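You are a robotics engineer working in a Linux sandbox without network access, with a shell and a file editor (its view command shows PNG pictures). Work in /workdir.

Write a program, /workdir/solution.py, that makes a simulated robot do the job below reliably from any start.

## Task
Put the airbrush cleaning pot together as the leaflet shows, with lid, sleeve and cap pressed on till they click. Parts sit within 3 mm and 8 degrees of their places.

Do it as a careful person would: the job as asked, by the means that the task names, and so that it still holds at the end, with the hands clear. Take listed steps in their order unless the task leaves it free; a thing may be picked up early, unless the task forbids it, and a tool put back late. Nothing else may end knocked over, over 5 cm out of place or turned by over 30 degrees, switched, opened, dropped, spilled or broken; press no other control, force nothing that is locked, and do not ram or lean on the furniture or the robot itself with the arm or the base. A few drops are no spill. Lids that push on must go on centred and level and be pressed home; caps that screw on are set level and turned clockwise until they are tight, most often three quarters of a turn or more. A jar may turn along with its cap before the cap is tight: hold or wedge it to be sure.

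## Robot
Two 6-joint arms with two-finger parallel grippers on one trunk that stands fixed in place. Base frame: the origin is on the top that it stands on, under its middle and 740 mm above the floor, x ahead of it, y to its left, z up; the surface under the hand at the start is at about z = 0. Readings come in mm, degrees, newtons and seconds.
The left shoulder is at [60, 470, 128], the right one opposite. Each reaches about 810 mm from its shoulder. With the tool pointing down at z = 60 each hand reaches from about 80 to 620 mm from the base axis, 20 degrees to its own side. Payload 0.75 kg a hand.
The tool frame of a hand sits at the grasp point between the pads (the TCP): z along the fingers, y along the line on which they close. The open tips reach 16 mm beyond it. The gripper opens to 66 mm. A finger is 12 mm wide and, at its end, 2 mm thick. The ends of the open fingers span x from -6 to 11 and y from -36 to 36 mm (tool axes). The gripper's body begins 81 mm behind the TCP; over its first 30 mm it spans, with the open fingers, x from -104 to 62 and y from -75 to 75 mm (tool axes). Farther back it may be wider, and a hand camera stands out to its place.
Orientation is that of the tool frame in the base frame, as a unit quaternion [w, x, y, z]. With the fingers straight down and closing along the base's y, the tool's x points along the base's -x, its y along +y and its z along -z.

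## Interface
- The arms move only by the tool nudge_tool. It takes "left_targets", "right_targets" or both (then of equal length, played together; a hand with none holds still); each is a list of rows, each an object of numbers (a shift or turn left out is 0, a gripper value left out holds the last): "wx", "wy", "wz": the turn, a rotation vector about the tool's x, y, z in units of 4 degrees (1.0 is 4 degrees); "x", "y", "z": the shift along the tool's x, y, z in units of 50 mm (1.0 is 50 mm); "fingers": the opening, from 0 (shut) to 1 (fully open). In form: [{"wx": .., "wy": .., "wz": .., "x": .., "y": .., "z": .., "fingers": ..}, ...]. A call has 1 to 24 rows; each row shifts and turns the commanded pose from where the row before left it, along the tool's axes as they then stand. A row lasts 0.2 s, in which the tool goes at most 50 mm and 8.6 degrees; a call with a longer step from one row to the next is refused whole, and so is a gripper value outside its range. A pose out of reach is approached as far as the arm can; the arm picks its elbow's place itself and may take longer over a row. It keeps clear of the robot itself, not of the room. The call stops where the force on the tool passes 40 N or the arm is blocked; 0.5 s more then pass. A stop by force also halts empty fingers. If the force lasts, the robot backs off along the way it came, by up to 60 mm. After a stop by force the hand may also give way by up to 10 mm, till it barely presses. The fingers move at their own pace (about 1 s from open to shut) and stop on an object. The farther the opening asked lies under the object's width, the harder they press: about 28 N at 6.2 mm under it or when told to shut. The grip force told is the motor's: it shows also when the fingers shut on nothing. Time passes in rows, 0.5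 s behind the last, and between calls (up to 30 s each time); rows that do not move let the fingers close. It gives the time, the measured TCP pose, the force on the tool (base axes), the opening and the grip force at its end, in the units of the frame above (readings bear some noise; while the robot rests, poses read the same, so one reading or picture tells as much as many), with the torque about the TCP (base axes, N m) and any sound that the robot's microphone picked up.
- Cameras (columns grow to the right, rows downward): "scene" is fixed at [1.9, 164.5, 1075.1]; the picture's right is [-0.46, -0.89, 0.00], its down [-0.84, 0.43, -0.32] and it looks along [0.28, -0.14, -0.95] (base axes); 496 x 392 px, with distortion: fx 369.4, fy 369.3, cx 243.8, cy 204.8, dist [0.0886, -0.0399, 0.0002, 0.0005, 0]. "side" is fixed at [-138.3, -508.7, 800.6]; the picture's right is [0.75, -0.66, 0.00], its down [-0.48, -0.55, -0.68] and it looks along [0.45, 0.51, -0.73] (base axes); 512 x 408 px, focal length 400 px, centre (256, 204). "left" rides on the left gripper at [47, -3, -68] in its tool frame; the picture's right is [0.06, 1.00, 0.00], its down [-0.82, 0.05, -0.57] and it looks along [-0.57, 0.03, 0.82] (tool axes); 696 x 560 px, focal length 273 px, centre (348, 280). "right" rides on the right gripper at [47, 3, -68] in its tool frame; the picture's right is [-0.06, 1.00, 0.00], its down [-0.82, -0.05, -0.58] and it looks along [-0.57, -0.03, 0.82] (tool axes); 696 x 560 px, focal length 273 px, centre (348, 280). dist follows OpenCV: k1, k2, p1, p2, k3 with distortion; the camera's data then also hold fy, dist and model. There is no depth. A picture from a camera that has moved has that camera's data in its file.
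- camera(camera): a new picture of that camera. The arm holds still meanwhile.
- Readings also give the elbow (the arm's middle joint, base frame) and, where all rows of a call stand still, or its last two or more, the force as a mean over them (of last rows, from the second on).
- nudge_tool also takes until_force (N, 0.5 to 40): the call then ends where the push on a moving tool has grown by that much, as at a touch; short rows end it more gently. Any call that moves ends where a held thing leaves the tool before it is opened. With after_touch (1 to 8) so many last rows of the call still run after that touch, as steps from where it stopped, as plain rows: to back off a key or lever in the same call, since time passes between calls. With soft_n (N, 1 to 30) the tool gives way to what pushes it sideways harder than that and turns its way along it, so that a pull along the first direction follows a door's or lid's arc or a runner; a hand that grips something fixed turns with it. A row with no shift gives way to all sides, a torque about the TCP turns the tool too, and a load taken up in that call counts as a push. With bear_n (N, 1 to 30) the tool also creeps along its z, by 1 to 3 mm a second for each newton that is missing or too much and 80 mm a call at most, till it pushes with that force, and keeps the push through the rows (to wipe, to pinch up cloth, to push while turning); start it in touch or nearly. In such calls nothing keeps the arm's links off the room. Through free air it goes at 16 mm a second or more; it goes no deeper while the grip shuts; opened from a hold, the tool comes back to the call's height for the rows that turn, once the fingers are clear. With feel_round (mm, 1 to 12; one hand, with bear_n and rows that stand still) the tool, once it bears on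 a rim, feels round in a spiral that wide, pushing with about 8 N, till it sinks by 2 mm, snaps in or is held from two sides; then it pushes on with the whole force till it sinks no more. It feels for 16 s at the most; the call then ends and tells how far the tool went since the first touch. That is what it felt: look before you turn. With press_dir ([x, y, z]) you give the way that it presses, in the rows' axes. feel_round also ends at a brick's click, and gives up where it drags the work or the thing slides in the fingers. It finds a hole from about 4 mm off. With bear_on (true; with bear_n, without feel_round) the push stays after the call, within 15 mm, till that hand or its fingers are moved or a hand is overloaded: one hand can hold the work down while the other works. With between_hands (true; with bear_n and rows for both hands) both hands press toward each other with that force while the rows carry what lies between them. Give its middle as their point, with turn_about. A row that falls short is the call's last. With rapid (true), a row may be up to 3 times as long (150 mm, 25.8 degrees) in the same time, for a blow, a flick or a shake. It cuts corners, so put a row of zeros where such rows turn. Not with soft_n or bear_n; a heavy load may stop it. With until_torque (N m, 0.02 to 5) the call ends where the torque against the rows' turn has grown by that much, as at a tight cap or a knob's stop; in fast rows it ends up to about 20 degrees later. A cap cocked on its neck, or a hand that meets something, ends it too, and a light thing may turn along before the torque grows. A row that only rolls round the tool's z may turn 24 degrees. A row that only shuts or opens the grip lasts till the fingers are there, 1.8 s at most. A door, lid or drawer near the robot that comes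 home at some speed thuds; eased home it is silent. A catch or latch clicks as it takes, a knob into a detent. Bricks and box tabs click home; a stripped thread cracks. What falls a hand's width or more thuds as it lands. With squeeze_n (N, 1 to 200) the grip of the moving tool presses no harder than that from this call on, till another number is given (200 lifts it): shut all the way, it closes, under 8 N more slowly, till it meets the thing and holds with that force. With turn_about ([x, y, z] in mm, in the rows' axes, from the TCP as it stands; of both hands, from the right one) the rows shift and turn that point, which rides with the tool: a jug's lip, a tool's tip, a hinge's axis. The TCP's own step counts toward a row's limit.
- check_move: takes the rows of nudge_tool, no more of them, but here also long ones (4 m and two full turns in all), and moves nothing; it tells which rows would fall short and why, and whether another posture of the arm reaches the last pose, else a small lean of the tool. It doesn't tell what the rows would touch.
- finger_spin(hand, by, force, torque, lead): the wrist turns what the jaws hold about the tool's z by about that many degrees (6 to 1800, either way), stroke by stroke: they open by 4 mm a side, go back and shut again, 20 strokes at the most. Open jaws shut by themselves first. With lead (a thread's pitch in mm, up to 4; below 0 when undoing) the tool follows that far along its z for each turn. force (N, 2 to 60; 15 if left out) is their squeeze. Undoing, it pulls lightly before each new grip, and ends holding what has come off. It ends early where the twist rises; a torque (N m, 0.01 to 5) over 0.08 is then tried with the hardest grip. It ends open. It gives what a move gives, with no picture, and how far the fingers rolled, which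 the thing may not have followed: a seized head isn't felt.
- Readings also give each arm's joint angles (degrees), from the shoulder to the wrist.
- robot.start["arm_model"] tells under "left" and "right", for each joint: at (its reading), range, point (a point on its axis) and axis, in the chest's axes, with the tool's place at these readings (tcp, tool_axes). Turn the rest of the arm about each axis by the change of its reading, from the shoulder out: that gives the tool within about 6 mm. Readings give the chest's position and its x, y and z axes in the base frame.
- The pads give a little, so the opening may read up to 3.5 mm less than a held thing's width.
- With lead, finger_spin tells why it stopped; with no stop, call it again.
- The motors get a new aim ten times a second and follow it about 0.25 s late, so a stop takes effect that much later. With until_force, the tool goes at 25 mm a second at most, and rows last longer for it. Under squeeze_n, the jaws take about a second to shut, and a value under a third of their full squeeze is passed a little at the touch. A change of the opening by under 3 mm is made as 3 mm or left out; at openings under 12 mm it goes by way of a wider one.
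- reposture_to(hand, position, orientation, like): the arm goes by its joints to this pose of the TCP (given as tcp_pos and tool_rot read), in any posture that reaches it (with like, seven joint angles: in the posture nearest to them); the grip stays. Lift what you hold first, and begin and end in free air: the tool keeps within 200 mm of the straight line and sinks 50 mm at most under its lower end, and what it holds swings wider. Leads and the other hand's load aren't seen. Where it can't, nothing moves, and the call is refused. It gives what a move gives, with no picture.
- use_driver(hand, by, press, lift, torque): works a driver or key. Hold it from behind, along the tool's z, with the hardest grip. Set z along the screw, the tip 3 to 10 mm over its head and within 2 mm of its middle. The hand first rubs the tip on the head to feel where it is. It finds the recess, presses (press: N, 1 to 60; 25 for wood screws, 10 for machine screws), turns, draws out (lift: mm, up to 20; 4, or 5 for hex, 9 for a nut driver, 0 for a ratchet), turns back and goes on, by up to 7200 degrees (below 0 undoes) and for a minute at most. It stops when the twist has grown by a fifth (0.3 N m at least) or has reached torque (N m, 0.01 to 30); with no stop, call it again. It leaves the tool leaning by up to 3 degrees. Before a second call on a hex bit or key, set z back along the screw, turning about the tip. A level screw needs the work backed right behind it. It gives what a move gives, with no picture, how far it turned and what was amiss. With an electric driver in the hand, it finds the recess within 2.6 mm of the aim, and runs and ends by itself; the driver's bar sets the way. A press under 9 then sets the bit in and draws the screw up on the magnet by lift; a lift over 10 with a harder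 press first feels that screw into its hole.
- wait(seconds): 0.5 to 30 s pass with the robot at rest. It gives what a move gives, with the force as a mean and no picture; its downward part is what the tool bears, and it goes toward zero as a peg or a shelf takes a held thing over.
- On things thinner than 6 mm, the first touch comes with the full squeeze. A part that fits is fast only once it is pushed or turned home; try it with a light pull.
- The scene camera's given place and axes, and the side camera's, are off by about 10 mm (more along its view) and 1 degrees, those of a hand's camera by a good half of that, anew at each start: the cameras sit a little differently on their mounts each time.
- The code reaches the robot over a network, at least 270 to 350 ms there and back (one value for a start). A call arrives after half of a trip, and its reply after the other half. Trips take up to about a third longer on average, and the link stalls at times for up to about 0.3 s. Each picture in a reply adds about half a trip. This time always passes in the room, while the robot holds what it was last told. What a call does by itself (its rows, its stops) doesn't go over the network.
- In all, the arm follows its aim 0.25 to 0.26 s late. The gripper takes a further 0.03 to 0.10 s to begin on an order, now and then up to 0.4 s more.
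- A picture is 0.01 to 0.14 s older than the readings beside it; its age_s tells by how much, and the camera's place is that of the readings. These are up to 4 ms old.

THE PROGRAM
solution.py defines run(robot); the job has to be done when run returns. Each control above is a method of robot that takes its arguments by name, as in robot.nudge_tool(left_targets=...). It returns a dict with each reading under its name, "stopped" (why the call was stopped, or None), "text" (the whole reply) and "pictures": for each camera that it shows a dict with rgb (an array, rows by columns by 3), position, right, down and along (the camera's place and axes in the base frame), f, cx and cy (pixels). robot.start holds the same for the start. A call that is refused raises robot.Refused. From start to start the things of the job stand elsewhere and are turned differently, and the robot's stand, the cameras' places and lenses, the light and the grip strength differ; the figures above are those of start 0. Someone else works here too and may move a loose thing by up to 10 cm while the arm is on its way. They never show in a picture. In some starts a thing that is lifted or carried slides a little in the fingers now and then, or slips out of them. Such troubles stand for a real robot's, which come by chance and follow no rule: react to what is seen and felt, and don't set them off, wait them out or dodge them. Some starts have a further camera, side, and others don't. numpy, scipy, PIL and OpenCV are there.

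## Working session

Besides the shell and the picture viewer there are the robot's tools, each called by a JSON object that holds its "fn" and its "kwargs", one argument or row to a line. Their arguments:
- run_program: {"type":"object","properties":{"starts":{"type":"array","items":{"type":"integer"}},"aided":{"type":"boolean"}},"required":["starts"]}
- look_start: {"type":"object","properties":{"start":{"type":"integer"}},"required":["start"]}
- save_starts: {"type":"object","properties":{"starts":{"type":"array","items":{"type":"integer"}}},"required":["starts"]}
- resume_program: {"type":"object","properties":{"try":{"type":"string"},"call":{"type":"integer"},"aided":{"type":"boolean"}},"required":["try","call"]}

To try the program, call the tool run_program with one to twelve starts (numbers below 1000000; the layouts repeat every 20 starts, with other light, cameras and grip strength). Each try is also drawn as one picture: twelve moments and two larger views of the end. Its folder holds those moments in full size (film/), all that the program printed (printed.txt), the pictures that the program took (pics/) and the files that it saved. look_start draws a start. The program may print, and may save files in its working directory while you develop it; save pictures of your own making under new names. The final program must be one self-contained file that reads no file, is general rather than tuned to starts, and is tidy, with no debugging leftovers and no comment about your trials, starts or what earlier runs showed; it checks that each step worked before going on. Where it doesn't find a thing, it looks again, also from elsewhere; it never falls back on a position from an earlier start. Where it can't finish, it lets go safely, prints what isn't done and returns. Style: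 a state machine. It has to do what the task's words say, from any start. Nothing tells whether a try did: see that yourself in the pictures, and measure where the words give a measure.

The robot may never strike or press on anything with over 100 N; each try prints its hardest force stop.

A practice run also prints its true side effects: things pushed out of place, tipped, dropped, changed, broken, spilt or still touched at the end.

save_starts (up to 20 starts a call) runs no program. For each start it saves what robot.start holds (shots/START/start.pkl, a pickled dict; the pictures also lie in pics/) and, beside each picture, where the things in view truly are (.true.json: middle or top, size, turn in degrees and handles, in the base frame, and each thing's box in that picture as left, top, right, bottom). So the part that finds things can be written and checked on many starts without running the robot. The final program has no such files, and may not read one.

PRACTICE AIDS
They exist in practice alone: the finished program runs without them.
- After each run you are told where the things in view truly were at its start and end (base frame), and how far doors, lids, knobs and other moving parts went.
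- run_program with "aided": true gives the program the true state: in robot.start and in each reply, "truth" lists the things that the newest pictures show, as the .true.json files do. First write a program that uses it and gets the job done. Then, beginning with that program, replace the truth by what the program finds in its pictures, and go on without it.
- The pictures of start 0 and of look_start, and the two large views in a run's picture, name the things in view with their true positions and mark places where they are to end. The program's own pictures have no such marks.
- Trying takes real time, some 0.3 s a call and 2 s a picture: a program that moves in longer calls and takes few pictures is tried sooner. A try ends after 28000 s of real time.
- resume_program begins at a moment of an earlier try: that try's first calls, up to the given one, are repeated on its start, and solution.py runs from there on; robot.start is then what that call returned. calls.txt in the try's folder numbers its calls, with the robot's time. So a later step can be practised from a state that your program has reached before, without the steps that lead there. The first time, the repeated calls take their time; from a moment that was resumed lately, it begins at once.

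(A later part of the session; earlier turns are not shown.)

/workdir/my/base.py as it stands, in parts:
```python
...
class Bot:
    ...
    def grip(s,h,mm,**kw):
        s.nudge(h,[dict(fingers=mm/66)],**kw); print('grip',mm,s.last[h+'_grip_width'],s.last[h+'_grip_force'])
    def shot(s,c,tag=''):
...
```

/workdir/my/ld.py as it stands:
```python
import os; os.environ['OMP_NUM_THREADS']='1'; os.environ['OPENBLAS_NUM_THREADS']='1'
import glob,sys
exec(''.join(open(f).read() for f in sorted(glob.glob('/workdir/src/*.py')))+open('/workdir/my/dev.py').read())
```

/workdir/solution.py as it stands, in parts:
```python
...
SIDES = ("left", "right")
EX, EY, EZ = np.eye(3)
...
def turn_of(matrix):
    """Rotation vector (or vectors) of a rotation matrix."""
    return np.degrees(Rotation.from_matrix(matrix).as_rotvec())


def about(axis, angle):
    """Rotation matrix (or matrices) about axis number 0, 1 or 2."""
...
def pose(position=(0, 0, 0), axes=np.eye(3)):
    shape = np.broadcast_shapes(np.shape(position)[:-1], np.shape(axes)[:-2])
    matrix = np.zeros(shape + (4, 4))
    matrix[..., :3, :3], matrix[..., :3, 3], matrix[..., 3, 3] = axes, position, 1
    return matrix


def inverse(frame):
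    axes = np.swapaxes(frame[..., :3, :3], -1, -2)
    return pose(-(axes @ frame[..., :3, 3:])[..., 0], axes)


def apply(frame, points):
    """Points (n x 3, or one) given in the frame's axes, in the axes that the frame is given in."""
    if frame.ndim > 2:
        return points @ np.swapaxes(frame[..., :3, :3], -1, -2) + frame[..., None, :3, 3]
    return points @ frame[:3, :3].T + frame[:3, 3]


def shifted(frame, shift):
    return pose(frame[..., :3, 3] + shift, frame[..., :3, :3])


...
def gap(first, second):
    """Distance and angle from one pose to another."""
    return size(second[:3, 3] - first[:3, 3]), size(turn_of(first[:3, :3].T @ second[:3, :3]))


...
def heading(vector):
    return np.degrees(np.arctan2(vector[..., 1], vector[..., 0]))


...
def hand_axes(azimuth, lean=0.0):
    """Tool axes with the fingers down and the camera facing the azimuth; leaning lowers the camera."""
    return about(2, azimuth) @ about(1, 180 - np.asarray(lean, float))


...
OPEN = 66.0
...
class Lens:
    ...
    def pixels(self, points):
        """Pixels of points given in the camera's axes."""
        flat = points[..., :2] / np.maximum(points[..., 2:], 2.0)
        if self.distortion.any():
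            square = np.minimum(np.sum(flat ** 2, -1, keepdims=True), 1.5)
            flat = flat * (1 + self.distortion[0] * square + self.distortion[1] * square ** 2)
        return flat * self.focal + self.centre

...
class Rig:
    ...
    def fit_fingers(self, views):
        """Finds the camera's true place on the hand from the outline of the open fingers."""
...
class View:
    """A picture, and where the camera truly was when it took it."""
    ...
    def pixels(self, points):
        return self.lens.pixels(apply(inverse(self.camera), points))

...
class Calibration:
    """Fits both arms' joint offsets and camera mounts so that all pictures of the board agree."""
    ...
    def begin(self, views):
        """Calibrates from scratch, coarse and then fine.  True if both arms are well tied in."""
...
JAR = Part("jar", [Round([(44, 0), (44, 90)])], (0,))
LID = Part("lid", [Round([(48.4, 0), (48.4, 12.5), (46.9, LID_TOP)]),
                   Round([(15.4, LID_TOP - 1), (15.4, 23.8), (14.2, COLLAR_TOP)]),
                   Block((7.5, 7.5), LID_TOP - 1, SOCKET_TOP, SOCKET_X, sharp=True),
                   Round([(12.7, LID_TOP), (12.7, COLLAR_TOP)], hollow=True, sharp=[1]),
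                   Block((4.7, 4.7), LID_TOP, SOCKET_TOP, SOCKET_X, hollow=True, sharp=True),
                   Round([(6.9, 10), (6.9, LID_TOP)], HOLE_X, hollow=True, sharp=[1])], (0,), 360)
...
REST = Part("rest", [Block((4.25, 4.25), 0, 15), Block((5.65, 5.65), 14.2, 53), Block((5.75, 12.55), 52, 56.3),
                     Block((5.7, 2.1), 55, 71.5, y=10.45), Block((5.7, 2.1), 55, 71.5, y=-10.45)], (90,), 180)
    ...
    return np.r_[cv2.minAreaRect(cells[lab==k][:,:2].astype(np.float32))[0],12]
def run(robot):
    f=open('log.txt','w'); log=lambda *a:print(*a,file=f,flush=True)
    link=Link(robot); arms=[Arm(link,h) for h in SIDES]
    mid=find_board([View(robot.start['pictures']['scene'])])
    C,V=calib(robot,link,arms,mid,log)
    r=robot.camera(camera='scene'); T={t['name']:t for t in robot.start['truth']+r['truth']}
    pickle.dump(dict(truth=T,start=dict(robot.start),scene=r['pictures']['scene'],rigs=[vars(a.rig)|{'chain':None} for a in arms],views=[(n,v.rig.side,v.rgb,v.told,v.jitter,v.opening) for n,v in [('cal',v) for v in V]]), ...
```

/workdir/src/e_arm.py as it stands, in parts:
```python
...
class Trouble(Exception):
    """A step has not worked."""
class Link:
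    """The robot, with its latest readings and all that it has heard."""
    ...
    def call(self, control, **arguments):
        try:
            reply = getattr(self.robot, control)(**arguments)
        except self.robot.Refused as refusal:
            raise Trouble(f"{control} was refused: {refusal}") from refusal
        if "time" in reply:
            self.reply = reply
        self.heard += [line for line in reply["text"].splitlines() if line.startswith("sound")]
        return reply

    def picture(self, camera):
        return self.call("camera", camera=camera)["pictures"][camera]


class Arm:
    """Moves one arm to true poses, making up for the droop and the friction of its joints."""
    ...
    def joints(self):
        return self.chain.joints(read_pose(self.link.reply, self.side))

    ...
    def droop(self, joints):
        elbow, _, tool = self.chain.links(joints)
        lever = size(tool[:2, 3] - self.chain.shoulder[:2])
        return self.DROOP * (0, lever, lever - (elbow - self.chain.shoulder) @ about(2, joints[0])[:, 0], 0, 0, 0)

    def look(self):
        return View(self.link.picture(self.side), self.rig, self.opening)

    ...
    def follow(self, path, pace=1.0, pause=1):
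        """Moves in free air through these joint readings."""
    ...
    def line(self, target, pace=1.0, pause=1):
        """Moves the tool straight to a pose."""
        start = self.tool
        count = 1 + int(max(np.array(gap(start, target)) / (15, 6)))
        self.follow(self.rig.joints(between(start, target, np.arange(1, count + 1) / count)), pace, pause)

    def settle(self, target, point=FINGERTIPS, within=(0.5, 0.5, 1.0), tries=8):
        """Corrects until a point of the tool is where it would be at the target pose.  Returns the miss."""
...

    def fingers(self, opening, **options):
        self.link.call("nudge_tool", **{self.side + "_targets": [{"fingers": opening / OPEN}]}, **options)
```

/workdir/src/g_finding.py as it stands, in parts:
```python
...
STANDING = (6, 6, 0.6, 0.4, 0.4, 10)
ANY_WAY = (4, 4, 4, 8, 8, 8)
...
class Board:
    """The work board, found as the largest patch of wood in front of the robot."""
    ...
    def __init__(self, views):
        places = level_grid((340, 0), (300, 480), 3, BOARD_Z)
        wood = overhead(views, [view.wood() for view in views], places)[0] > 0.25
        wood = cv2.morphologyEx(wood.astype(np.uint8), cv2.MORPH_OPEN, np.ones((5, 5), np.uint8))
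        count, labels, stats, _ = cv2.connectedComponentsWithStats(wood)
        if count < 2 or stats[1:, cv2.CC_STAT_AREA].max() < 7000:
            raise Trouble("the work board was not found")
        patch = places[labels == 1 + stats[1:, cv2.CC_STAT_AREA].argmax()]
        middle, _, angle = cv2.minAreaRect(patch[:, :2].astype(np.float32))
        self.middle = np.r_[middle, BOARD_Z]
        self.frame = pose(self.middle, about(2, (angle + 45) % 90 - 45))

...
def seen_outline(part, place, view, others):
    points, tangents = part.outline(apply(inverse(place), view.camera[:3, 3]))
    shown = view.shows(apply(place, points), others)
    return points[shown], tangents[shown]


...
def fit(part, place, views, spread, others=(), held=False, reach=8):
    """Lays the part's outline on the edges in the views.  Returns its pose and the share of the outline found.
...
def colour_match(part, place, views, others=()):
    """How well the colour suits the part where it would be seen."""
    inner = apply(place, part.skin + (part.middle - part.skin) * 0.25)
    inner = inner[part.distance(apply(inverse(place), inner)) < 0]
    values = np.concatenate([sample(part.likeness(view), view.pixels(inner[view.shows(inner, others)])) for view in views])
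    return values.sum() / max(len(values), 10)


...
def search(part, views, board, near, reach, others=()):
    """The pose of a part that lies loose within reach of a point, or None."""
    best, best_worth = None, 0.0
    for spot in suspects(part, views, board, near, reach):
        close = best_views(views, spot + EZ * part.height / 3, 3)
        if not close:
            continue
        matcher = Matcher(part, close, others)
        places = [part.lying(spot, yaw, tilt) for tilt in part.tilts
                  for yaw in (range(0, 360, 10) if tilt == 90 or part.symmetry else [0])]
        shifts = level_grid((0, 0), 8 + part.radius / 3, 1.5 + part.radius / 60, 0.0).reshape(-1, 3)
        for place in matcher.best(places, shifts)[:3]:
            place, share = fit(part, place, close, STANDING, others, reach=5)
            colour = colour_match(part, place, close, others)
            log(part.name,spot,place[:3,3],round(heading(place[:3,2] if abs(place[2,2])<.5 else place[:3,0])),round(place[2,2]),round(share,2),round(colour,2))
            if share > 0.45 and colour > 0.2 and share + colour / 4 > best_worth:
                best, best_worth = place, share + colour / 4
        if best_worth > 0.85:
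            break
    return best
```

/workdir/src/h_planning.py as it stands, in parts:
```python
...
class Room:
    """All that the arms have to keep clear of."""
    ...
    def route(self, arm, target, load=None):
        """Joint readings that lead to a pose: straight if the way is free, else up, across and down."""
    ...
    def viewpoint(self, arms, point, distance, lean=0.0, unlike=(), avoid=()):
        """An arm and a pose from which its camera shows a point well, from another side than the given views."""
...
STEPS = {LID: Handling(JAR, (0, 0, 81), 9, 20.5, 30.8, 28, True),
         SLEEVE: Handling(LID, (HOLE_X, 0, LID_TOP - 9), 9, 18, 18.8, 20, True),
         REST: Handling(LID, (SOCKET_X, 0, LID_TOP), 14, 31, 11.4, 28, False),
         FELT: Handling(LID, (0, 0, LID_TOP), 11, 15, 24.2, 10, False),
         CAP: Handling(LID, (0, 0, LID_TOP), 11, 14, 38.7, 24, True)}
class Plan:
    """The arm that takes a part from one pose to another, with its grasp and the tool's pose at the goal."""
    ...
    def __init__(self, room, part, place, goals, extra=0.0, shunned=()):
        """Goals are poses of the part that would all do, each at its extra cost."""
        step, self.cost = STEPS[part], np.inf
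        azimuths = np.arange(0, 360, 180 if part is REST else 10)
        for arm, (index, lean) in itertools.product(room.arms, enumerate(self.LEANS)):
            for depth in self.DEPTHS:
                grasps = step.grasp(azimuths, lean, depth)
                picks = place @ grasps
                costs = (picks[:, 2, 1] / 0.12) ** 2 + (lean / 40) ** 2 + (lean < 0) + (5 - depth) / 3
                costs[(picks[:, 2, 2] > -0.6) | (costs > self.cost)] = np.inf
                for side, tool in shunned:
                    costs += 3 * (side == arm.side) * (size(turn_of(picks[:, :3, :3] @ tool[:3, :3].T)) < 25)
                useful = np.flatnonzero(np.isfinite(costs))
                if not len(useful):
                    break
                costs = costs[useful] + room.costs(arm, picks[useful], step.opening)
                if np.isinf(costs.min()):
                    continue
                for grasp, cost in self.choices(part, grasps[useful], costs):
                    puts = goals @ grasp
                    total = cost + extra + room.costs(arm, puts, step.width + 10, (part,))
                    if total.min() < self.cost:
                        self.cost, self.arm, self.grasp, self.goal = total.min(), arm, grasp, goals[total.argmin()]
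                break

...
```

```bash
cd /workdir && cat > my/a7.py <<'EOF'
exec(open('/workdir/my/ld.py').read())
L=pickle.load(open('runs/005_start10/log.pkl','rb')); last=None
np.set_printoptions(precision=3,suppress=True,linewidth=170)
for tag,h,qc,q,r in L['calls']:
    if h=='left' and last is not None and tag[:1] in ('j','p'): print(tag,'%.1f'%r['time'],'dcmd %.2f'%(qc-last[0]).sum(),'dq',q-last[1],'lag',qc-q)
    if h=='left': last=(qc,q)
EOF
python my/a7.py
```

```text
pre 7.3 dcmd 2.00 dq [ 1.458  0.014  0.284  0.157 -0.244  0.053] lag [ 0.313  0.51   0.401 -0.201 -0.337  0.174]
j0 8.3 dcmd 0.10 dq [ 0.188  0.011  0.042 -0.052 -0.064  0.199] lag [ 0.224  0.499  0.358 -0.148 -0.274 -0.025]
j0 9.3 dcmd 0.10 dq [ 0.075  0.051 -0.044  0.099  0.067 -0.102] lag [ 0.25   0.448  0.403 -0.247 -0.341  0.077]
j0 10.3 dcmd -0.10 dq [ 0.003  0.002  0.017  0.036 -0.01  -0.266] lag [ 0.147  0.446  0.386 -0.283 -0.331  0.343]
j0 11.4 dcmd -0.10 dq [ 0.075  0.019 -0.018 -0.193  0.021  0.126] lag [-0.028  0.427  0.403 -0.09  -0.352  0.217]
j0 12.4 dcmd -0.10 dq [-0.119  0.033  0.013  0.306  0.002 -0.2  ] lag [-0.009  0.394  0.391 -0.396 -0.353  0.417]
j0 13.6 dcmd -0.10 dq [-0.154 -0.006  0.085  0.009 -0.08   0.097] lag [ 0.045  0.4    0.306 -0.405 -0.274  0.32 ]
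j0 14.6 dcmd -0.10 dq [-0.034  0.048 -0.05  -0.079  0.099  0.095] lag [-0.021  0.351  0.356 -0.327 -0.372  0.225]
j0 15.7 dcmd -0.10 dq [-0.07   0.052 -0.042  0.136  0.058 -0.209] lag [-0.051  0.299  0.398 -0.462 -0.431  0.434]
j0 16.8 dcmd -0.10 dq [-0.042 -0.018  0.03  -0.411 -0.124  0.426] lag [-0.109  0.317  0.368 -0.051 -0.307  0.008]
j0 17.9 dcmd -0.10 dq [-0.005 -0.     0.057 -0.014 -0.053  0.102] lag [-0.204  0.317  0.311 -0.037 -0.254 -0.093]
j0 18.9 dcmd -0.10 dq [-0.114  0.026 -0.016  0.013 -0.015  0.035] lag [-0.19   0.291  0.328 -0.05  -0.239 -0.128]
j0 20.0 dcmd 0.10 dq [-0.012 -0.002  0.061  0.005 -0.058 -0.016] lag [-0.079  0.293  0.267 -0.054 -0.181 -0.112]
j0 21.0 dcmd 0.10 dq [-0.005 -0.021  0.069  0.002 -0.047 -0.008] lag [ 0.026  0.314  0.198 -0.057 -0.133 -0.104]
j0 22.0 dcmd 0.10 dq [-0.005 -0.019  0.084  0.003 -0.065 -0.009] lag [ 0.131  0.333  0.114 -0.06  -0.068 -0.096]
j0 23.0 dcmd 0.10 dq [ 0.158  0.062 -0.048 -0.116  0.071  0.191] lag [ 0.073  0.271  0.162  0.057 -0.139 -0.286]
j0 24.0 dcmd 0.10 dq [-0.028 -0.006  0.007  0.188 -0.175 -0.341] lag [ 0.2    0.277  0.155 -0.132  0.037  0.055]
j0 25.0 dcmd 0.10 dq [ 0.056  0.042 -0.021 -0.088  0.068  0.081] lag [ 0.244  0.235  0.176 -0.044 -0.031 -0.026]
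j0 26.1 dcmd 0.10 dq [ 0.265  0.002  0.054 -0.054 -0.058  0.124] lag [ 0.079  0.233  0.122  0.01   0.027 -0.15 ]
j0 27.1 dcmd 0.10 dq [ 0.011 -0.046  0.115  0.187 -0.099 -0.149] lag [ 0.168  0.279  0.007 -0.177  0.126 -0.001]
j0 28.1 dcmd 0.10 dq [ 0.028 -0.019  0.011  0.244  0.145 -0.397] lag [ 0.239  0.297 -0.004 -0.422 -0.018  0.396]
j0 29.9 dcmd 0.00 dq [ 0.08   0.066 -0.106 -0.264  0.168  0.11 ] lag [ 0.159  0.232  0.102 -0.157 -0.186  0.286]
j0 31.7 dcmd 0.00 dq [ 0.012  0.013  0.001 -0.003 -0.014  0.012] lag [ 0.148  0.219  0.1   -0.154 -0.172  0.274]
pre 33.0 dcmd 2.00 dq [ 0.112  1.494 -0.057 -0.172  0.148  0.186] lag [ 0.035  0.725  0.157  0.018 -0.32   0.089]
j1 34.0 dcmd 0.45 dq [ 0.025  0.322  0.151 -0.039 -0.222  0.019] lag [ 0.01   0.854  0.007  0.057 -0.098  0.07 ]
j1 35.0 dcmd 0.45 dq [-0.022  0.579 -0.059  0.032  0.064 -0.088] lag [ 0.032  0.725  0.066  0.025 -0.163  0.158]
j1 36.0 dcmd -0.45 dq [ 0.013  0.028 -0.006  0.07  -0.115 -0.011] lag [ 0.019  0.247  0.072 -0.045 -0.047  0.169]
j1 37.1 dcmd -0.45 dq [ 0.007 -0.009  0.053 -0.001 -0.044  0.005] lag [ 0.012 -0.194  0.02  -0.044 -0.004  0.164]
j1 38.1 dcmd -0.45 dq [-0.052 -0.008  0.024  0.113  0.053 -0.084] lag [ 0.064 -0.637 -0.004 -0.157 -0.057  0.248]
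j1 39.1 dcmd -0.45 dq [ 0.007 -0.068  0.078  0.055 -0.113  0.14 ] lag [ 0.057 -1.018 -0.082 -0.212  0.057  0.108]
j1 40.2 dcmd -0.45 dq [-0.009 -0.105 -0.137 -0.004  0.242  0.005] lag [ 0.066 -1.363  0.054 -0.208 -0.186  0.103]
j1 41.2 dcmd -0.45 dq [-0.02  -0.277  0.018  0.056  0.006 -0.134] lag [ 0.086 -1.536  0.036 -0.265 -0.192  0.237]
j1 42.2 dcmd -0.45 dq [-0.057 -0.685  0.022 -0.026 -0.065 -0.139] lag [ 0.143 -1.301  0.014 -0.238 -0.126  0.376]
j1 43.2 dcmd -0.45 dq [ 0.113 -0.568  0.015  0.028  0.033  0.274] lag [ 0.03  -1.183 -0.    -0.266 -0.159  0.103]
j1 44.3 dcmd -0.45 dq [-0.027 -0.344  0.033 -0.213  0.018 -0.066] lag [ 0.057 -1.289 -0.033 -0.053 -0.177  0.168]
j1 45.3 dcmd 0.45 dq [-0.026 -0.025  0.007  0.179 -0.007 -0.074] lag [ 0.082 -0.814 -0.041 -0.231 -0.17   0.242]
j1 46.3 dcmd 0.45 dq [-0.037 -0.044  0.062  0.083 -0.108 -0.063] lag [ 0.119 -0.32  -0.102 -0.314 -0.063  0.306]
j1 47.3 dcmd 0.45 dq [ 0.019 -0.006  0.009 -0.005 -0.004  0.02 ] lag [ 0.101  0.136 -0.112 -0.309 -0.059  0.286]
j1 48.5 dcmd 0.45 dq [-0.003 -0.012  0.12  -0.024 -0.266 -0.007] lag [ 0.104  0.598 -0.232 -0.284  0.208  0.293]
j1 49.5 dcmd 0.45 dq [ 0.077  0.063  0.029 -0.163  0.089  0.122] lag [ 0.027  0.986 -0.26  -0.121  0.119  0.171]
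j1 50.5 dcmd 0.45 dq [-0.039  0.287  0.175  0.078 -0.142 -0.077] lag [ 0.066  1.148 -0.435 -0.199  0.261  0.247]
j1 51.6 dcmd 0.45 dq [ 0.058  0.503 -0.097 -0.106  0.109  0.139] lag [ 0.008  1.095 -0.338 -0.094  0.151  0.108]
j1 52.6 dcmd 0.45 dq [-0.007  0.612  0.034 -0.042  0.016 -0.01 ] lag [ 0.014  0.932 -0.372 -0.051  0.136  0.118]
j1 53.6 dcmd 0.45 dq [-0.015  0.572 -0.01   0.032  0.021 -0.084] lag [ 0.029  0.81  -0.363 -0.083  0.115  0.202]
j1 55.4 dcmd 0.00 dq [-0.032  0.11  -0.163  0.034  0.214 -0.035] lag [ 0.061  0.7   -0.2   -0.117 -0.099  0.237]
j1 57.2 dcmd 0.00 dq [-0.037 -0.038  0.091  0.082 -0.143 -0.066] lag [ 0.097  0.738 -0.29  -0.199  0.044  0.303]
pre 58.5 dcmd 2.00 dq [ 0.033 -0.002  1.765 -0.042 -0.106  0.055] lag [ 0.064  0.74  -0.056 -0.157  0.15   0.248]
j2 59.5 dcmd 0.21 dq [ 0.024  0.13   0.03  -0.029  0.251  0.141] lag [ 0.04   0.609  0.124 -0.128 -0.101  0.106]
j2 60.5 dcmd 0.21 dq [-0.004 -0.017  0.065  0.002 -0.047 -0.008] lag [ 0.044  0.627  0.269 -0.13  -0.054  0.114]
j2 61.5 dcmd -0.21 dq [-0.011  0.07  -0.062  0.031  0.152 -0.017] lag [ 0.056  0.557  0.121 -0.161 -0.206  0.13 ]
j2 62.5 dcmd -0.21 dq [-0.012 -0.021  0.062  0.048 -0.293 -0.036] lag [ 0.068  0.578 -0.151 -0.208  0.087  0.167]
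j2 63.5 dcmd -0.21 dq [-0.016 -0.023  0.092  0.005 -0.069 -0.021] lag [ 0.084  0.601 -0.453 -0.213  0.155  0.188]
j2 64.5 dcmd -0.21 dq [ 0.035 -0.027  0.025 -0.079  0.092  0.062] lag [ 0.049  0.627 -0.689 -0.134  0.064  0.126]
j2 65.5 dcmd -0.21 dq [-0.035  0.009 -0.079  0.078 -0.022 -0.058] lag [ 0.084  0.618 -0.82  -0.211  0.085  0.183]
j2 66.6 dcmd -0.21 dq [-0.002  0.12  -0.431 -0.023  0.15  -0.087] lag [ 0.085  0.498 -0.599 -0.188 -0.065  0.271]
j2 67.7 dcmd -0.21 dq [ 0.013 -0.01  -0.065 -0.032 -0.086  0.023] lag [ 0.072  0.508 -0.744 -0.156  0.021  0.248]
j2 68.7 dcmd -0.21 dq [-0.084 -0.058 -0.238  0.127 -0.044 -0.116] lag [ 0.156  0.566 -0.717 -0.283  0.065  0.364]
j2 69.7 dcmd -0.21 dq [ 0.061  0.034 -0.182 -0.117  0.077  0.102] lag [ 0.095  0.531 -0.744 -0.166 -0.013  0.261]
j2 70.7 dcmd 0.21 dq [ 0.021 -0.02   0.011 -0.034 -0.163  0.074] lag [ 0.074  0.551 -0.546 -0.132  0.151  0.188]
j2 71.8 dcmd 0.21 dq [-0.05   0.058 -0.09   0.11   0.102 -0.08 ] lag [ 0.124  0.493 -0.245 -0.242  0.049  0.267]
j2 72.8 dcmd 0.21 dq [-0.005 -0.064  0.136 -0.068  0.032 -0.032] lag [ 0.129  0.557 -0.171 -0.174  0.017  0.299]
j2 73.8 dcmd 0.21 dq [ 0.015  0.101  0.135 -0.115  0.107  0.047] lag [ 0.113  0.456 -0.097 -0.059 -0.09   0.252]
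j2 74.9 dcmd 0.21 dq [-0.039  0.007  0.22   0.113 -0.157 -0.083] lag [ 0.152  0.449 -0.106 -0.173  0.067  0.336]
j2 75.9 dcmd 0.21 dq [-0.013 -0.003  0.088 -0.068  0.008  0.006] lag [ 0.165  0.452  0.015 -0.105  0.059  0.33 ]
j2 76.9 dcmd 0.21 dq [ 0.058 -0.062  0.332 -0.078 -0.18   0.07 ] lag [ 0.107  0.515 -0.107 -0.027  0.239  0.259]
j2 78.0 dcmd 0.21 dq [-0.061  0.02   0.389  0.351 -0.045 -0.182] lag [ 0.168  0.495 -0.286 -0.378  0.284  0.442]
j2 79.1 dcmd 0.21 dq [ 0.042  0.006  0.022 -0.163  0.167  0.156] lag [ 0.126  0.489 -0.098 -0.215  0.117  0.286]
j2 80.9 dcmd 0.00 dq [ 0.039  0.017  0.04  -0.079  0.033  0.063] lag [ 0.087  0.472 -0.138 -0.137  0.084  0.223]
j2 82.8 dcmd 0.00 dq [ 0.032  0.02  -0.023 -0.078  0.094  0.06 ] lag [ 0.054  0.453 -0.115 -0.058 -0.01   0.164]
pre 84.0 dcmd 2.00 dq [-0.027 -0.014  0.062  1.908 -0.038  0.039] lag [ 0.082  0.466 -0.178  0.034  0.029  0.125]
j3 85.0 dcmd 0.10 dq [ 0.007 -0.007  0.05   0.    -0.043  0.003] lag [ 0.075  0.473 -0.227  0.134  0.072  0.121]
j3 86.0 dcmd 0.10 dq [ 0.036  0.05  -0.049 -0.079  0.088  0.065] lag [ 0.039  0.423 -0.179  0.313 -0.017  0.056]
j3 87.1 dcmd -0.10 dq [ 0.007 -0.012  0.037 -0.    -0.026  0.005] lag [ 0.032  0.435 -0.215  0.214  0.009  0.051]
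j3 88.1 dcmd -0.10 dq [-0.016 -0.018  0.105  0.006 -0.085 -0.025] lag [ 0.047  0.453 -0.32   0.108  0.094  0.076]
j3 89.1 dcmd -0.10 dq [ 0.     0.004  0.013  0.001 -0.017 -0.002] lag [ 0.047  0.448 -0.333  0.007  0.112  0.078]
j3 90.2 dcmd -0.10 dq [-0.042  0.035 -0.014  0.12   0.05  -0.183] lag [ 0.089  0.413 -0.319 -0.213  0.062  0.261]
j3 91.2 dcmd -0.10 dq [ 0.041  0.045 -0.062 -0.092  0.105  0.181] lag [ 0.048  0.368 -0.257 -0.221 -0.043  0.08 ]
j3 92.2 dcmd -0.10 dq [-0.014  0.037 -0.034  0.003 -0.001 -0.015] lag [ 0.062  0.332 -0.223 -0.323 -0.042  0.095]
j3 93.2 dcmd -0.10 dq [-0.02  -0.024  0.066 -0.268 -0.081  0.06 ] lag [ 0.081  0.356 -0.288 -0.155  0.039  0.036]
j3 94.2 dcmd -0.10 dq [ 0.036  0.046 -0.062 -0.08   0.106  0.066] lag [ 0.045  0.31  -0.227 -0.175 -0.067 -0.031]
j3 95.3 dcmd -0.10 dq [ 0.007 -0.012  0.037 -0.    -0.026  0.005] lag [ 0.038  0.322 -0.263 -0.275 -0.041 -0.036]
j3 96.5 dcmd 0.10 dq [-0.018  0.006 -0.009  0.003  0.004 -0.019] lag [ 0.056  0.315 -0.254 -0.178 -0.045 -0.017]
j3 97.5 dcmd 0.10 dq [-0.004 -0.021  0.051  0.002 -0.029 -0.007] lag [ 0.061  0.337 -0.305 -0.08  -0.016 -0.01 ]
j3 98.6 dcmd 0.10 dq [ 0.007 -0.011  0.037 -0.    -0.026  0.005] lag [ 0.054  0.348 -0.342  0.021  0.01  -0.015]
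j3 99.6 dcmd 0.10 dq [-0.044  0.046 -0.051  0.108  0.075 -0.074] lag [ 0.097  0.302 -0.291  0.013 -0.066  0.06 ]
j3 100.6 dcmd 0.10 dq [ 0.043 -0.015  0.081 -0.005 -0.069  0.04 ] lag [ 0.054  0.317 -0.372  0.118  0.004  0.02 ]
j3 101.7 dcmd 0.10 dq [ 0.018 -0.006  0.009 -0.003 -0.004  0.019] lag [ 0.036  0.323 -0.381  0.221  0.008  0.001]
j3 102.7 dcmd 0.10 dq [-0.012 -0.027  0.056  0.523 -0.104 -0.183] lag [ 0.048  0.35  -0.438 -0.201  0.112  0.184]
j3 103.7 dcmd 0.10 dq [ 0.025  0.036 -0.048 -0.078  0.102  0.055] lag [ 0.023  0.315 -0.39  -0.024  0.01   0.13 ]
j3 104.8 dcmd 0.10 dq [-0.029 -0.052  0.111  0.08  -0.148 -0.064] lag [ 0.053  0.367 -0.501 -0.004  0.159  0.194]
j3 106.6 dcmd 0.00 dq [ 0.043  0.039 -0.013 -0.08   0.062  0.07 ] lag [ 0.009  0.328 -0.489  0.076  0.096  0.123]
j3 108.5 dcmd 0.00 dq [-0.011 -0.01   0.014  0.002 -0.004 -0.012] lag [ 0.021  0.338 -0.503  0.073  0.1    0.136]
pre 109.7 dcmd 2.00 dq [-0.018  0.062 -0.066  0.217  1.861  0.056] lag [ 0.039  0.276 -0.437 -0.144  0.239  0.08 ]
j4 110.7 dcmd 0.11 dq [-0.011 -0.01   0.014  0.002 -0.004 -0.012] lag [ 0.05   0.286 -0.451 -0.145  0.352  0.092]
j4 111.8 dcmd 0.11 dq [0. 0. 0. 0. 0. 0.] lag [ 0.05   0.286 -0.451 -0.145  0.462  0.092]
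j4 112.8 dcmd -0.11 dq [-0.011 -0.005  0.027  0.002 -0.021 -0.014] lag [ 0.062  0.291 -0.479 -0.148  0.373  0.106]
j4 113.8 dcmd -0.11 dq [ 0.032  0.016 -0.036 -0.077  0.109  0.061] lag [ 0.03   0.275 -0.443 -0.071  0.154  0.045]
j4 114.9 dcmd -0.11 dq [-0.007  0.011 -0.037  0.     0.026 -0.005] lag [ 0.036  0.264 -0.406 -0.071  0.018  0.05 ]
j4 115.9 dcmd -0.11 dq [ 0.    -0.005 -0.013 -0.001  0.017  0.002] lag [ 0.036  0.268 -0.393 -0.07  -0.109  0.048]
j4 116.9 dcmd -0.11 dq [-0.057  0.006  0.003  0.08  -0.096 -0.086] lag [ 0.094  0.262 -0.396 -0.15  -0.122  0.134]
j4 117.9 dcmd -0.11 dq [ 0.027  0.027 -0.059 -0.104 -0.037  0.058] lag [ 0.066  0.235 -0.337 -0.046 -0.195  0.076]
j4 118.9 dcmd -0.11 dq [ 0.007 -0.084  0.137 -0.026 -0.213  0.003] lag [ 0.059  0.319 -0.474 -0.02  -0.092  0.072]
j4 119.9 dcmd -0.11 dq [ 0.004  0.021 -0.051 -0.002  0.029  0.008] lag [ 0.055  0.298 -0.423 -0.018 -0.231  0.065]
j4 121.0 dcmd -0.11 dq [-0.021  0.039 -0.097  0.001  0.06  -0.016] lag [ 0.075  0.259 -0.326 -0.019 -0.401  0.081]
j4 122.0 dcmd 0.11 dq [ 0.032 -0.01  -0.03  -0.033 -0.122  0.038] lag [ 0.043  0.27  -0.296  0.014 -0.169  0.042]
j4 123.0 dcmd 0.11 dq [ 0.007 -0.079  0.15  -0.026 -0.231  0.002] lag [ 0.036  0.349 -0.446  0.04   0.171  0.041]
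j4 124.0 dcmd 0.11 dq [ 0.011  0.01  -0.014 -0.002  0.004  0.012] lag [ 0.025  0.339 -0.431  0.041  0.278  0.028]
j4 125.1 dcmd 0.11 dq [-0.011  0.089 -0.125  0.037  0.198 -0.117] lag [ 0.036  0.25  -0.306  0.004  0.19   0.146]
j4 126.1 dcmd 0.11 dq [ 0.     0.005  0.013  0.001 -0.017 -0.002] lag [ 0.036  0.245 -0.319  0.003  0.317  0.147]
j4 127.1 dcmd 0.11 dq [ 0.036 -0.013 -0.008  0.039  0.334  0.145] lag [ 0.     0.258 -0.311 -0.035  0.093  0.002]
j4 128.1 dcmd 0.11 dq [ 0.011  0.01  -0.014 -0.002  0.004  0.012] lag [-0.011  0.248 -0.297 -0.034  0.199 -0.01 ]
j4 129.2 dcmd 0.11 dq [-0.004 -0.021  0.051  0.002 -0.029 -0.008] lag [-0.007  0.269 -0.348 -0.035  0.339 -0.002]
j4 130.2 dcmd 0.11 dq [-0.082 -0.036  0.085  0.194 -0.065 -0.25 ] lag [ 0.075  0.305 -0.433 -0.229  0.514  0.248]
j4 132.0 dcmd 0.00 dq [-0.019  0.061 -0.044  0.02   0.143  0.086] lag [ 0.094  0.244 -0.389 -0.25   0.371  0.162]
j4 133.8 dcmd 0.00 dq [-0.002 -0.049  0.151  0.004 -0.102 -0.013] lag [ 0.096  0.293 -0.54  -0.254  0.473  0.175]
```

```bash
cd /workdir && python - <<'EOF'
s=open('src/h_planning.py').read()
s=s.replace("(lean / 40) ** 2 + (lean < 0)","(lean / 28) ** 2 + (lean < 0)")
open('src/h_planning.py','w').write(s)
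s=open('src/g_finding.py').read()
s=s.replace("round(share,2),round(colour,2))\n","round(share,2),round(colour,2))  # DEV\n")
open('src/g_finding.py','w').write(s)
s=open('src/e_arm.py').read()
s=s.replace('''        if "time" in reply:
''','''        called(control, arguments, reply)  # DEV
        if "time" in reply:
''')
s=s.replace('''    def fingers(self, opening, **options):
        self.link.call("nudge_tool", **{self.side + "_targets": [{"fingers": opening / OPEN}]}, **options)
''','''    def fingers(self, opening, squeeze=200):
        self.link.call("nudge_tool", **{self.side + "_targets": [{"fingers": min(opening / OPEN, 1)}]}, squeeze_n=squeeze)

    def bear(self, force, rows=8, **options):
        """Pushes straight down with a force."""
        down = [float(value) for value in -self.tool[2, :3]]
        reply = self.link.call("nudge_tool", **{self.side + "_targets": [{"x": 0.0}] * rows}, bear_n=force,
                               press_dir=down, **options)
        self.play = np.zeros(6)
        self.aim = self.joints - self.droop(self.joints)
        return reply
''')
open('src/e_arm.py','w').write(s)
EOF
cat > src/i_job.py <<'EOF'
# ---------------------------------------------------------------------------- the job

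# Places over the board's middle (x, y toward the arm's side, z), azimuth, lean and roll of the first pictures.
SURVEY = [(0, 230, 200, 40, -10, 0), (-20, 190, 145, -20, -22, 8), (40, 130, 150, 55, 15, -10),
          (-40, 70, 150, -35, 10, 0), (20, 10, 190, 0, 25, 12), (-10, -20, 160, 35, 40, 0), (30, 110, 200, 10, -12, -10)]
IN_HAND = (1.0, 0.6, 0.8, 1.5, 4, 1.5)
ON_JAR = (3, 3, 1.0, 0.6, 0.6, 3)


class Job:
    """The state machine: each state is a method that returns the next one."""

    def __init__(self, robot):
        self.link = Link(robot)
        self.arms = [Arm(self.link, side) for side in SIDES]
        self.room = self.part = self.plan = self.held = None
        self.done = []

    # -- helpers

    def park(self, arm):
        way = 1 if arm.side == "left" else -1
        target = pose((260, 410 * way, 260), hand_axes(-20 * way))
        if gap(arm.tool, target)[0] < 30:
            return
        if self.room:
            self.move(arm, target)
        else:
            arm.line(shifted(arm.tool, EZ * max(0, 260 - arm.tool[2, 3])))
            arm.follow([arm.rig.joints(target)])

    def move(self, arm, target):
        load = (self.part, self.held) if self.held is not None and arm is self.plan.arm else None
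        arm.follow(self.room.route(arm, target, load), 0.7 if load else 1.0, pause=2)

    def look_at(self, point, distance, arms=None, **wishes):
        arm, tool = self.room.viewpoint(arms or self.arms, point, distance, **wishes)
        if arm.opening < OPEN - 4:
            arm.fingers(OPEN)
        self.move(arm, tool)
        return arm.look()

    def spot(self, part, views, spread=STANDING):
        """Updates a part's pose from the views.  False if they do not show it near its last place."""
        room, others = self.room, self.room.others(part)
        place, share = fit(part, room.places[part], views, spread, others)
        colour = colour_match(part, place, views, others)
        show("spot", part, place, views, others, share, colour, *gap(place, room.places[part]))  # DEV
        if share < 0.6 or colour < 0.2:
            place = search(part, views, room.board, place[:3, 3], 130, others)
        if place is not None:
            room.places[part] = place
        return place is not None

    def check_hold(self, views):
        self.held, share = fit(self.part, self.held, views, IN_HAND, self.room.others(self.part), held=True)
        show("held", self.part, self.held, views, self.room.others(self.part), share, deviation(self.plan.grasp @ self.held), held=True)  # DEV

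    def seats(self, part):
        """The poses in which the part would be in its place."""
        step = STEPS[part]
        base = self.room.places[step.base]
        if part is LID:
            return pose(base[:3, 3] + step.seat, about(2, np.array([-92.0])))
        return base @ pose(step.seat, about(2, np.arange(0, 360, part.symmetry or 10.0)))

    def seat(self):
        """The seat pose that is turned most nearly like the planned one."""
        step = STEPS[self.part]
        base = self.room.places[step.base]
        spin = heading(self.plan.goal[:3, 0]) - heading(base[:3, 0])
        if self.part is REST:
            spin = 180 * np.round(spin / 180)
        return base @ pose(step.seat, about(2, spin))

    def tool_for(self, place):
        """The tool pose that gives the held part this pose."""
        return place @ inverse(self.held)

    # -- states

    def survey(self):
        middle = Board([View(self.link.reply["pictures"]["scene"])]).middle
        views = []
        for arm in self.arms:
            self.park(arm)
        for arm, way in zip(self.arms, (1, -1)):
            own = []
            for x, y, z, azimuth, lean, roll in SURVEY:
                place = np.array([middle[0] + x, middle[1] + way * y, z])
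                axes = hand_axes(heading(place - arm.chain.shoulder) + way * azimuth, lean) @ about(0, way * roll)
                arm.follow([arm.rig.joints(pose(place, axes))], pause=2)
                own.append(arm.look())
            self.park(arm)
            arm.rig.fit_fingers(own)
            views += own
        Calibration([arm.rig for arm in self.arms], middle).begin(views)
        self.room = Room(Board(views), self.arms)
        board = self.room.board
        for part in (JAR, *STEPS):
            for chosen in (views, views[7:], views[-3:]):
                place = search(part, chosen, board, board.middle, board.HALF + 60, self.room.others(part))
                if place is not None:
                    self.room.places[part] = place
                    break
        return self.choose

    def choose(self):
        self.part = next((part for part in STEPS if part not in self.done), None)
        return self.approach if self.part else self.finish

    def approach(self):
        part, step, room = self.part, STEPS[self.part], self.room
        if part is LID:
            rim = apply(room.places[JAR], EZ * 70)
            self.spot(JAR, [self.look_at(rim, 170, lean=10, avoid=(JAR,))])
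        for _ in range(3):
            for arm in self.arms:
                if not self.plan or arm is not self.plan.arm:
                    self.park(arm)
            self.plan = plan = Plan(room, part, room.places[part], self.seats(part))
            if np.isinf(plan.cost):
                raise Trouble("no plan")
            arm, before = plan.arm, room.places[part]
            log("plan", part.name, arm.side, plan.cost, describe(arm, before @ plan.grasp), describe(arm, plan.goal @ plan.grasp))  # DEV
            self.park(self.arms[1 - self.arms.index(arm)])
            arm.fingers(OPEN)
            self.move(arm, shifted(before @ plan.grasp, EZ * 38))
            if not self.spot(part, [arm.look()]):
                raise Trouble("not found")
            if max(gap(before, room.places[part])) < 6:
                return self.pick
        raise Trouble("it keeps moving")

    def pick(self):
        part, step, arm = self.part, STEPS[self.part], self.plan.arm
        place = self.room.places[part]
        target = place @ self.plan.grasp
        arm.fingers(step.opening)
        arm.line(shifted(target, EZ * 14), 0.5)
        arm.settle(shifted(target, EZ * 14), within=(1.5, 1.5, 4))
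        arm.line(shifted(target, EZ * 1.5), 0.3)
        miss = arm.settle(target, within=(1.2, 1.2, 1.2))
        arm.fingers(0, step.squeeze)
        log("grip", miss, arm.opening, self.link.reply[arm.side + "_grip_force"], arm.force)  # DEV
        self.held = inverse(arm.tool) @ place
        self.held[1, 3] -= apply(self.held, EZ * step.height)[1]
        del self.room.places[part]
        arm.line(shifted(arm.tool, EZ * 40), 0.4, pause=2)
        self.check_hold([arm.look()])
        return self.carry

    def carry(self):
        part, step, arm = self.part, STEPS[self.part], self.plan.arm
        self.move(arm, self.tool_for(shifted(self.seat(), EZ * (step.entry + 22))))
        return self.aim

    def aim(self):
        part, step, arm = self.part, STEPS[self.part], self.plan.arm
        for height in (22, 6):
            if height < 20:
                arm.line(self.tool_for(shifted(self.seat(), EZ * (step.entry + height))), 0.3, pause=2)
            view = arm.look()
            self.check_hold([view])
            others = self.room.others(step.base) + [(part, view.tool @ self.held)]
            if part is not LID:
                place, share = fit(LID, self.room.places[LID], [view], ON_JAR, others)
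                show("lid", LID, place, [view], others, share, deviation(inverse(self.room.places[LID]) @ place))  # DEV
                self.room.places[LID] = place
        return self.insert

    def insert(self):
        part, step, arm = self.part, STEPS[self.part], self.plan.arm
        foot = self.held[:3, 3]
        miss = arm.settle(self.tool_for(shifted(self.seat(), EZ * (step.entry + 3))), foot, (0.5, 0.5, 2), 12)
        where = lambda: deviation(inverse(self.seat()) @ arm.tool @ self.held)
        log("over", miss, where(), arm.force)
        reply = arm.bear(6, 10)
        log("bear", where(), arm.force)
        if where()[2] > step.entry - 3:
            reply = arm.bear(10, 10, feel_round=3)
            log("feel", where(), arm.force)
        if step.clicks:
            for force in (14, 22, 30):
                if self.link.heard:
                    break
                arm.bear(force, 10)
                log("bear", force, where(), arm.force)
        self.check_hold([arm.look()])
        log("then", where(), self.link.heard)
        self.link.heard = []
        return self.release

    def release(self):
        part, step, arm = self.part, STEPS[self.part], self.plan.arm
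        self.room.places[part] = self.seat()
        arm.line(shifted(arm.tool, EZ * 0.5))
        arm.fingers(step.opening)
        self.held = None
        arm.line(arm.tool @ pose(EZ * -30), 0.5)
        arm.fingers(OPEN)
        return self.check

    def check(self):
        part, step, arm = self.part, STEPS[self.part], self.plan.arm
        view = arm.look()
        others = self.room.others(part)
        place, share = fit(part, self.room.places[part], [view], ANY_WAY, others)
        show("check", part, place, [view], others, share, deviation(inverse(self.room.places[part]) @ place))  # DEV
        truth(self)  # DEV
        self.room.places[part] = place
        self.done.append(part)
        return self.choose

    def finish(self):
        for arm in self.arms:
            self.park(arm)


def run(robot):
    job = Job(robot)
    state = job.survey
    job, state = resumed(job, state, robot)  # DEV
    while state:
        checkpoint(job, state)  # DEV
        state = state()
EOF
cat > my/devtools.py <<'EOF'


# ---- development tools
import pickle, os, time, io, sys, glob
np.set_printoptions(precision=2, suppress=True, linewidth=200)
DEVS=dict(n=0,ims=[],truth={},f=None,t=0,views=[])
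def log(*a):
    if DEVS['f'] is None: DEVS['f']=open('log.txt','w')
    print(*[round(float(x),2) if isinstance(x,(float,np.floating)) else x for x in a],file=DEVS['f'],flush=True)
def called(control,args,reply):
    DEVS['n']+=1; DEVS['t']=reply.get('time',DEVS['t'])
    for t in reply.get('truth') or []: DEVS['truth'][t['name']]=t
    extra=[l for l in reply['text'].splitlines() if not l.startswith(('time','left_','right_','chest'))]
    if control!='camera' and (extra or reply['stopped']): log('      call',DEVS['n'],{k:v for k,v in args.items() if 'targets' not in k and k!='press_dir'},reply['stopped'],extra)
def deviation(T): return np.r_[T[:3,3],turn_of(T[:3,:3])]
def describe(a,T):
    q=a.rig.joints(T); return 'lean%3.0f bend%3.0f q4%5.0f q5%4.0f q6%5.0f |'%(np.degrees(np.arccos(-T[2,2])),q[2]-11,q[3],q[4],q[5])
def truth(job):
    T=DEVS['truth']; j=np.array(T['glass jar']['centre']) if 'glass jar' in T else 0
    log('   TRUTH',*[f"{n.split()[-1]} {(np.array(T[n]['centre'])-j).tolist()} y{T[n]['yaw']} t{T[n]['tilt']};" for n in ('pot lid','rubber inlet sleeve','forked rest','felt filter','filter cap') if n in T and abs(np.array(T[n]['centre'])-j)[:2].max()<60],'jar',j)
def show(tag,part,place,views,others,*info,held=False,n=300):
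    log('  ',len(DEVS['ims']),tag,part.name,*info)
    v=views[0]; P=v.tool@place if held else place
    px=v.pixels(apply(P,seen_outline(part,P,v,others)[0])); al=v.pixels(apply(P,part.skin))
    lo=np.clip(al.min(0),0,540)-25; sc=n/max((np.minimum(al.max(0),[696,560])+25-lo).max(),50); A=np.c_[np.eye(2)*sc,-lo*sc]
    im=cv2.warpAffine((255*(v.rgb/255)**.6).astype(np.uint8),A,(n,n),flags=cv2.INTER_CUBIC)
    for p in (px-lo)*sc: cv2.circle(im,tuple(int(x) for x in np.round(p)),1,(0,255,0),-1)
    im=np.ascontiguousarray(im[::-1,::-1]); cv2.putText(im,f"{len(DEVS['ims'])} {tag}",(3,14),0,.5,(255,0,255),2)
    DEVS['ims'].append(im); cv2.imwrite('o%03d.jpg'%(len(DEVS['ims'])-1),im[...,::-1])
    devdump(dict(tag=tag,part=part,place=place,views=views,others=others,held=held),'v%03d.pkl'%(len(DEVS['ims'])-1))
class DevPickler(pickle.Pickler):
    def persistent_id(s,o):
        if isinstance(o,type) and globals().get(o.__name__) is o: return o.__name__
        if isinstance(o,Part): return o.name.upper()
        if o is DEVS.get('robot',s): return 'robot'
    def reducer_override(s,o):
        if isinstance(o,View): return (object.__new__,(View,),{k:v for k,v in vars(o).items() if k!='tones'})
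        return NotImplemented
class DevUnpickler(pickle.Unpickler):
    def persistent_load(s,k): return DEVS.get('robot') if k=='robot' else globals()[k]
def devdump(o,f):
    with open(f,'wb') as h: DevPickler(h).dump(o)
def devload(f): return DevUnpickler(open(f,'rb')).load()
def checkpoint(job,state):
    log('==',state.__name__,job.part and job.part.name,'call',DEVS['n'],'t',DEVS['t'])
    r=job.link.reply; job.link.reply={k:v for k,v in r.items() if k not in ('pictures',)}
    devdump((job,state.__name__),'k%d.pkl'%DEVS['n']); job.link.reply=r
def resumed(job0,state,robot):
    DEVS['robot']=robot
    for t in robot.start.get('truth') or []: DEVS['truth'][t['name']]=t
    if not RESUME or robot.start.get('time',1)==0: return job0,state
    job,name=devload('/workdir/runs/%s/k%d.pkl'%RESUME); DEVS['n']=RESUME[1]
    return job,getattr(job,name)
EOF
cat > my/build.py <<'EOF'
"""build.py [final] | [TRY CALL] : concatenates src into solution.py"""
import sys,glob,re,os
os.chdir('/workdir')
s=''.join(open(f).read() for f in sorted(glob.glob('src/*.py')))
if sys.argv[1:2]==['final']:
    s=''.join(l for l in s.splitlines(True) if not l.rstrip().endswith('# DEV'))
else:
    r=(sys.argv[1],int(sys.argv[2])) if len(sys.argv)>2 else None
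    k=s.index('def run(robot)')
    s=s+open('my/devtools.py').read()+'RESUME=%r\n'%(r,)
    if os.path.exists('my/patch.py'): s+=open('my/patch.py').read()
open('solution.py','w').write(s); compile(s,'solution.py','exec')
EOF
cat > my/sheet.py <<'EOF'
"""sheet.py RUN [first last] : montage of the overlays"""
import sys,glob,cv2,numpy as np
fs=sorted(glob.glob(f'/workdir/runs/{sys.argv[1]}/o*.jpg'))
if len(sys.argv)>2: fs=[f for f in fs if int(sys.argv[2])<=int(f[-7:-4])<=int(sys.argv[3])]
ims=[cv2.imread(f) for f in fs]; w=6; ims+=[ims[0]*0]*(-len(ims)%w)
cv2.imwrite('/workdir/pics/g1.png',np.vstack([np.hstack(ims[i:i+w]) for i in range(0,len(ims),w)]))
EOF
cat > my/ld.py <<'EOF'
import os; os.environ['OMP_NUM_THREADS']='1'; os.environ['OPENBLAS_NUM_THREADS']='1'
import glob,sys
exec(''.join(open(f).read() for f in sorted(glob.glob('/workdir/src/*.py')))+open('/workdir/my/devtools.py').read())
def log(*a): print(*[round(float(x),2) if isinstance(x,(float,np.floating)) else x for x in a])
EOF
python my/build.py
```

```text
(no output)
```

{"fn": "run_program", "kwargs": {
  "starts": [1,2],
  "aided": true
}}

```text
start 1: the program crashed; ended at 114 s after 51 calls; force stops 0; side effects: none; picture: runs/008_start1/film.png
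truly, at the start (base frame, mm): glass jar middle [296.0, 39.0, 57.0], turned 96.0 degrees; forked rest middle [314.0, 278.0, 18.0], turned -163.0 degrees; felt filter middle [295.0, -64.0, 22.0], turned -163.0 degrees; pot lid middle [330.0, 167.0, 26.0], turned -90.0 degrees; rubber inlet sleeve middle [284.0, -222.0, 21.0], turned -74.0 degrees; filter cap middle [426.0, 76.0, 24.0], turned -41.0 degrees; work board middle [361.0, 18.0, 12.0], turned -90.0 degrees; cleaning pot leaflet middle [631.0, -25.0, 133.0], turned -92.0 degrees
truly, at the end (base frame, mm): glass jar middle [296.0, 39.0, 57.0], turned 96.0 degrees; forked rest middle [314.0, 278.0, 18.0], turned -164.0 degrees; felt filter middle [295.0, -64.0, 22.0], turned -163.0 degrees; pot lid middle [325.0, 115.0, 61.0], turned -80.0 degrees; rubber inlet sleeve middle [284.0, -222.0, 21.0], turned -74.0 degrees; filter cap middle [426.0, 76.0, 24.0], turned -41.0 degrees; work board middle [361.0, 18.0, 12.0], turned -90.0 degrees; cleaning pot leaflet middle [631.0, -25.0, 133.0], turned -92.0 degrees
Traceback (most recent call last):
  File "solution.py", line 1392, in run
    state = state()
  File "solution.py", line 1321, in carry
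    self.move(arm, self.tool_for(shifted(self.seat(), EZ * (step.entry + 22))))
    ~~~~~~~~~^^^^^^^^^^^^^^^^^^^^^^^^^^^^^^^^^^^^^^^^^^^^^^^^^^^^^^^^^^^^^^^^^^
  File "solution.py", line 1200, in move
    arm.follow(self.room.route(arm, target, load), 0.7 if load else 1.0, pause=2)
    ~~~~~~~~~~^^^^^^^^^^^^^^^^^^^^^^^^^^^^^^^^^^^^^^^^^^^^^^^^^^^^^^^^^^^^^^^^^^^
  File "solution.py", line 657, in follow
    raise Trouble(f"the {self.side} arm was stopped: {stopped}")
<run_path>.Trouble: the left arm was stopped: stopped in row 9 (left hand): the held thing left the tool; the commanded pose is now the measured one

start 2: the program crashed; ended at 112 s after 49 calls; force stops 0; side effects: none; picture: runs/008_start2/film.png
truly, at the start (base frame, mm): glass jar middle [334.0, 11.0, 57.0], turned -103.0 degrees; forked rest middle [207.0, 259.0, 18.0], turned -165.0 degrees; felt filter middle [348.0, -105.0, 22.0], turned -105.0 degrees; pot lid middle [210.0, 160.0, 26.0], turned -79.0 degrees; rubber inlet sleeve middle [170.0, -99.0, 21.0], turned -180.0 degrees; filter cap middle [307.0, 110.0, 24.0], turned 36.0 degrees; work board middle [254.0, -2.0, 12.0], turned -90.0 degrees; cleaning pot leaflet middle [521.0, 3.0, 133.0], turned -92.0 degrees
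truly, at the end (base frame, mm): glass jar middle [334.0, 11.0, 57.0], turned -103.0 degrees; forked rest middle [207.0, 259.0, 18.0], turned -165.0 degrees; felt filter middle [348.0, -105.0, 22.0], turned -105.0 degrees; pot lid middle [210.0, 160.0, 26.0], turned -79.0 degrees; rubber inlet sleeve middle [170.0, -99.0, 21.0], turned -180.0 degrees; filter cap middle [307.0, 110.0, 24.0], turned 36.0 degrees; work board middle [254.0, -2.0, 12.0], turned -90.0 degrees; cleaning pot leaflet middle [521.0, 3.0, 133.0], turned -92.0 degrees
Traceback (most recent call last):
  File "solution.py", line 1392, in run
    state = state()
  File "solution.py", line 1315, in pick
    arm.line(shifted(arm.tool, EZ * 40), 0.4, pause=2)
    ~~~~~~~~^^^^^^^^^^^^^^^^^^^^^^^^^^^^^^^^^^^^^^^^^^
  File "solution.py", line 666, in line
    self.follow(self.rig.joints(between(start, target, np.arange(1, count + 1) / count)), pace, pause)
    ~~~~~~~~~~~^^^^^^^^^^^^^^^^^^^^^^^^^^^^^^^^^^^^^^^^^^^^^^^^^^^^^^^^^^^^^^^^^^^^^^^^^^^^^^^^^^^^^^^
  File "solution.py", line 657, in follow
    raise Trouble(f"the {self.side} arm was stopped: {stopped}")
<run_path>.Trouble: the left arm was stopped: stopped in row 6 (left hand): the held thing left the tool; the commanded pose is now the measured one
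```

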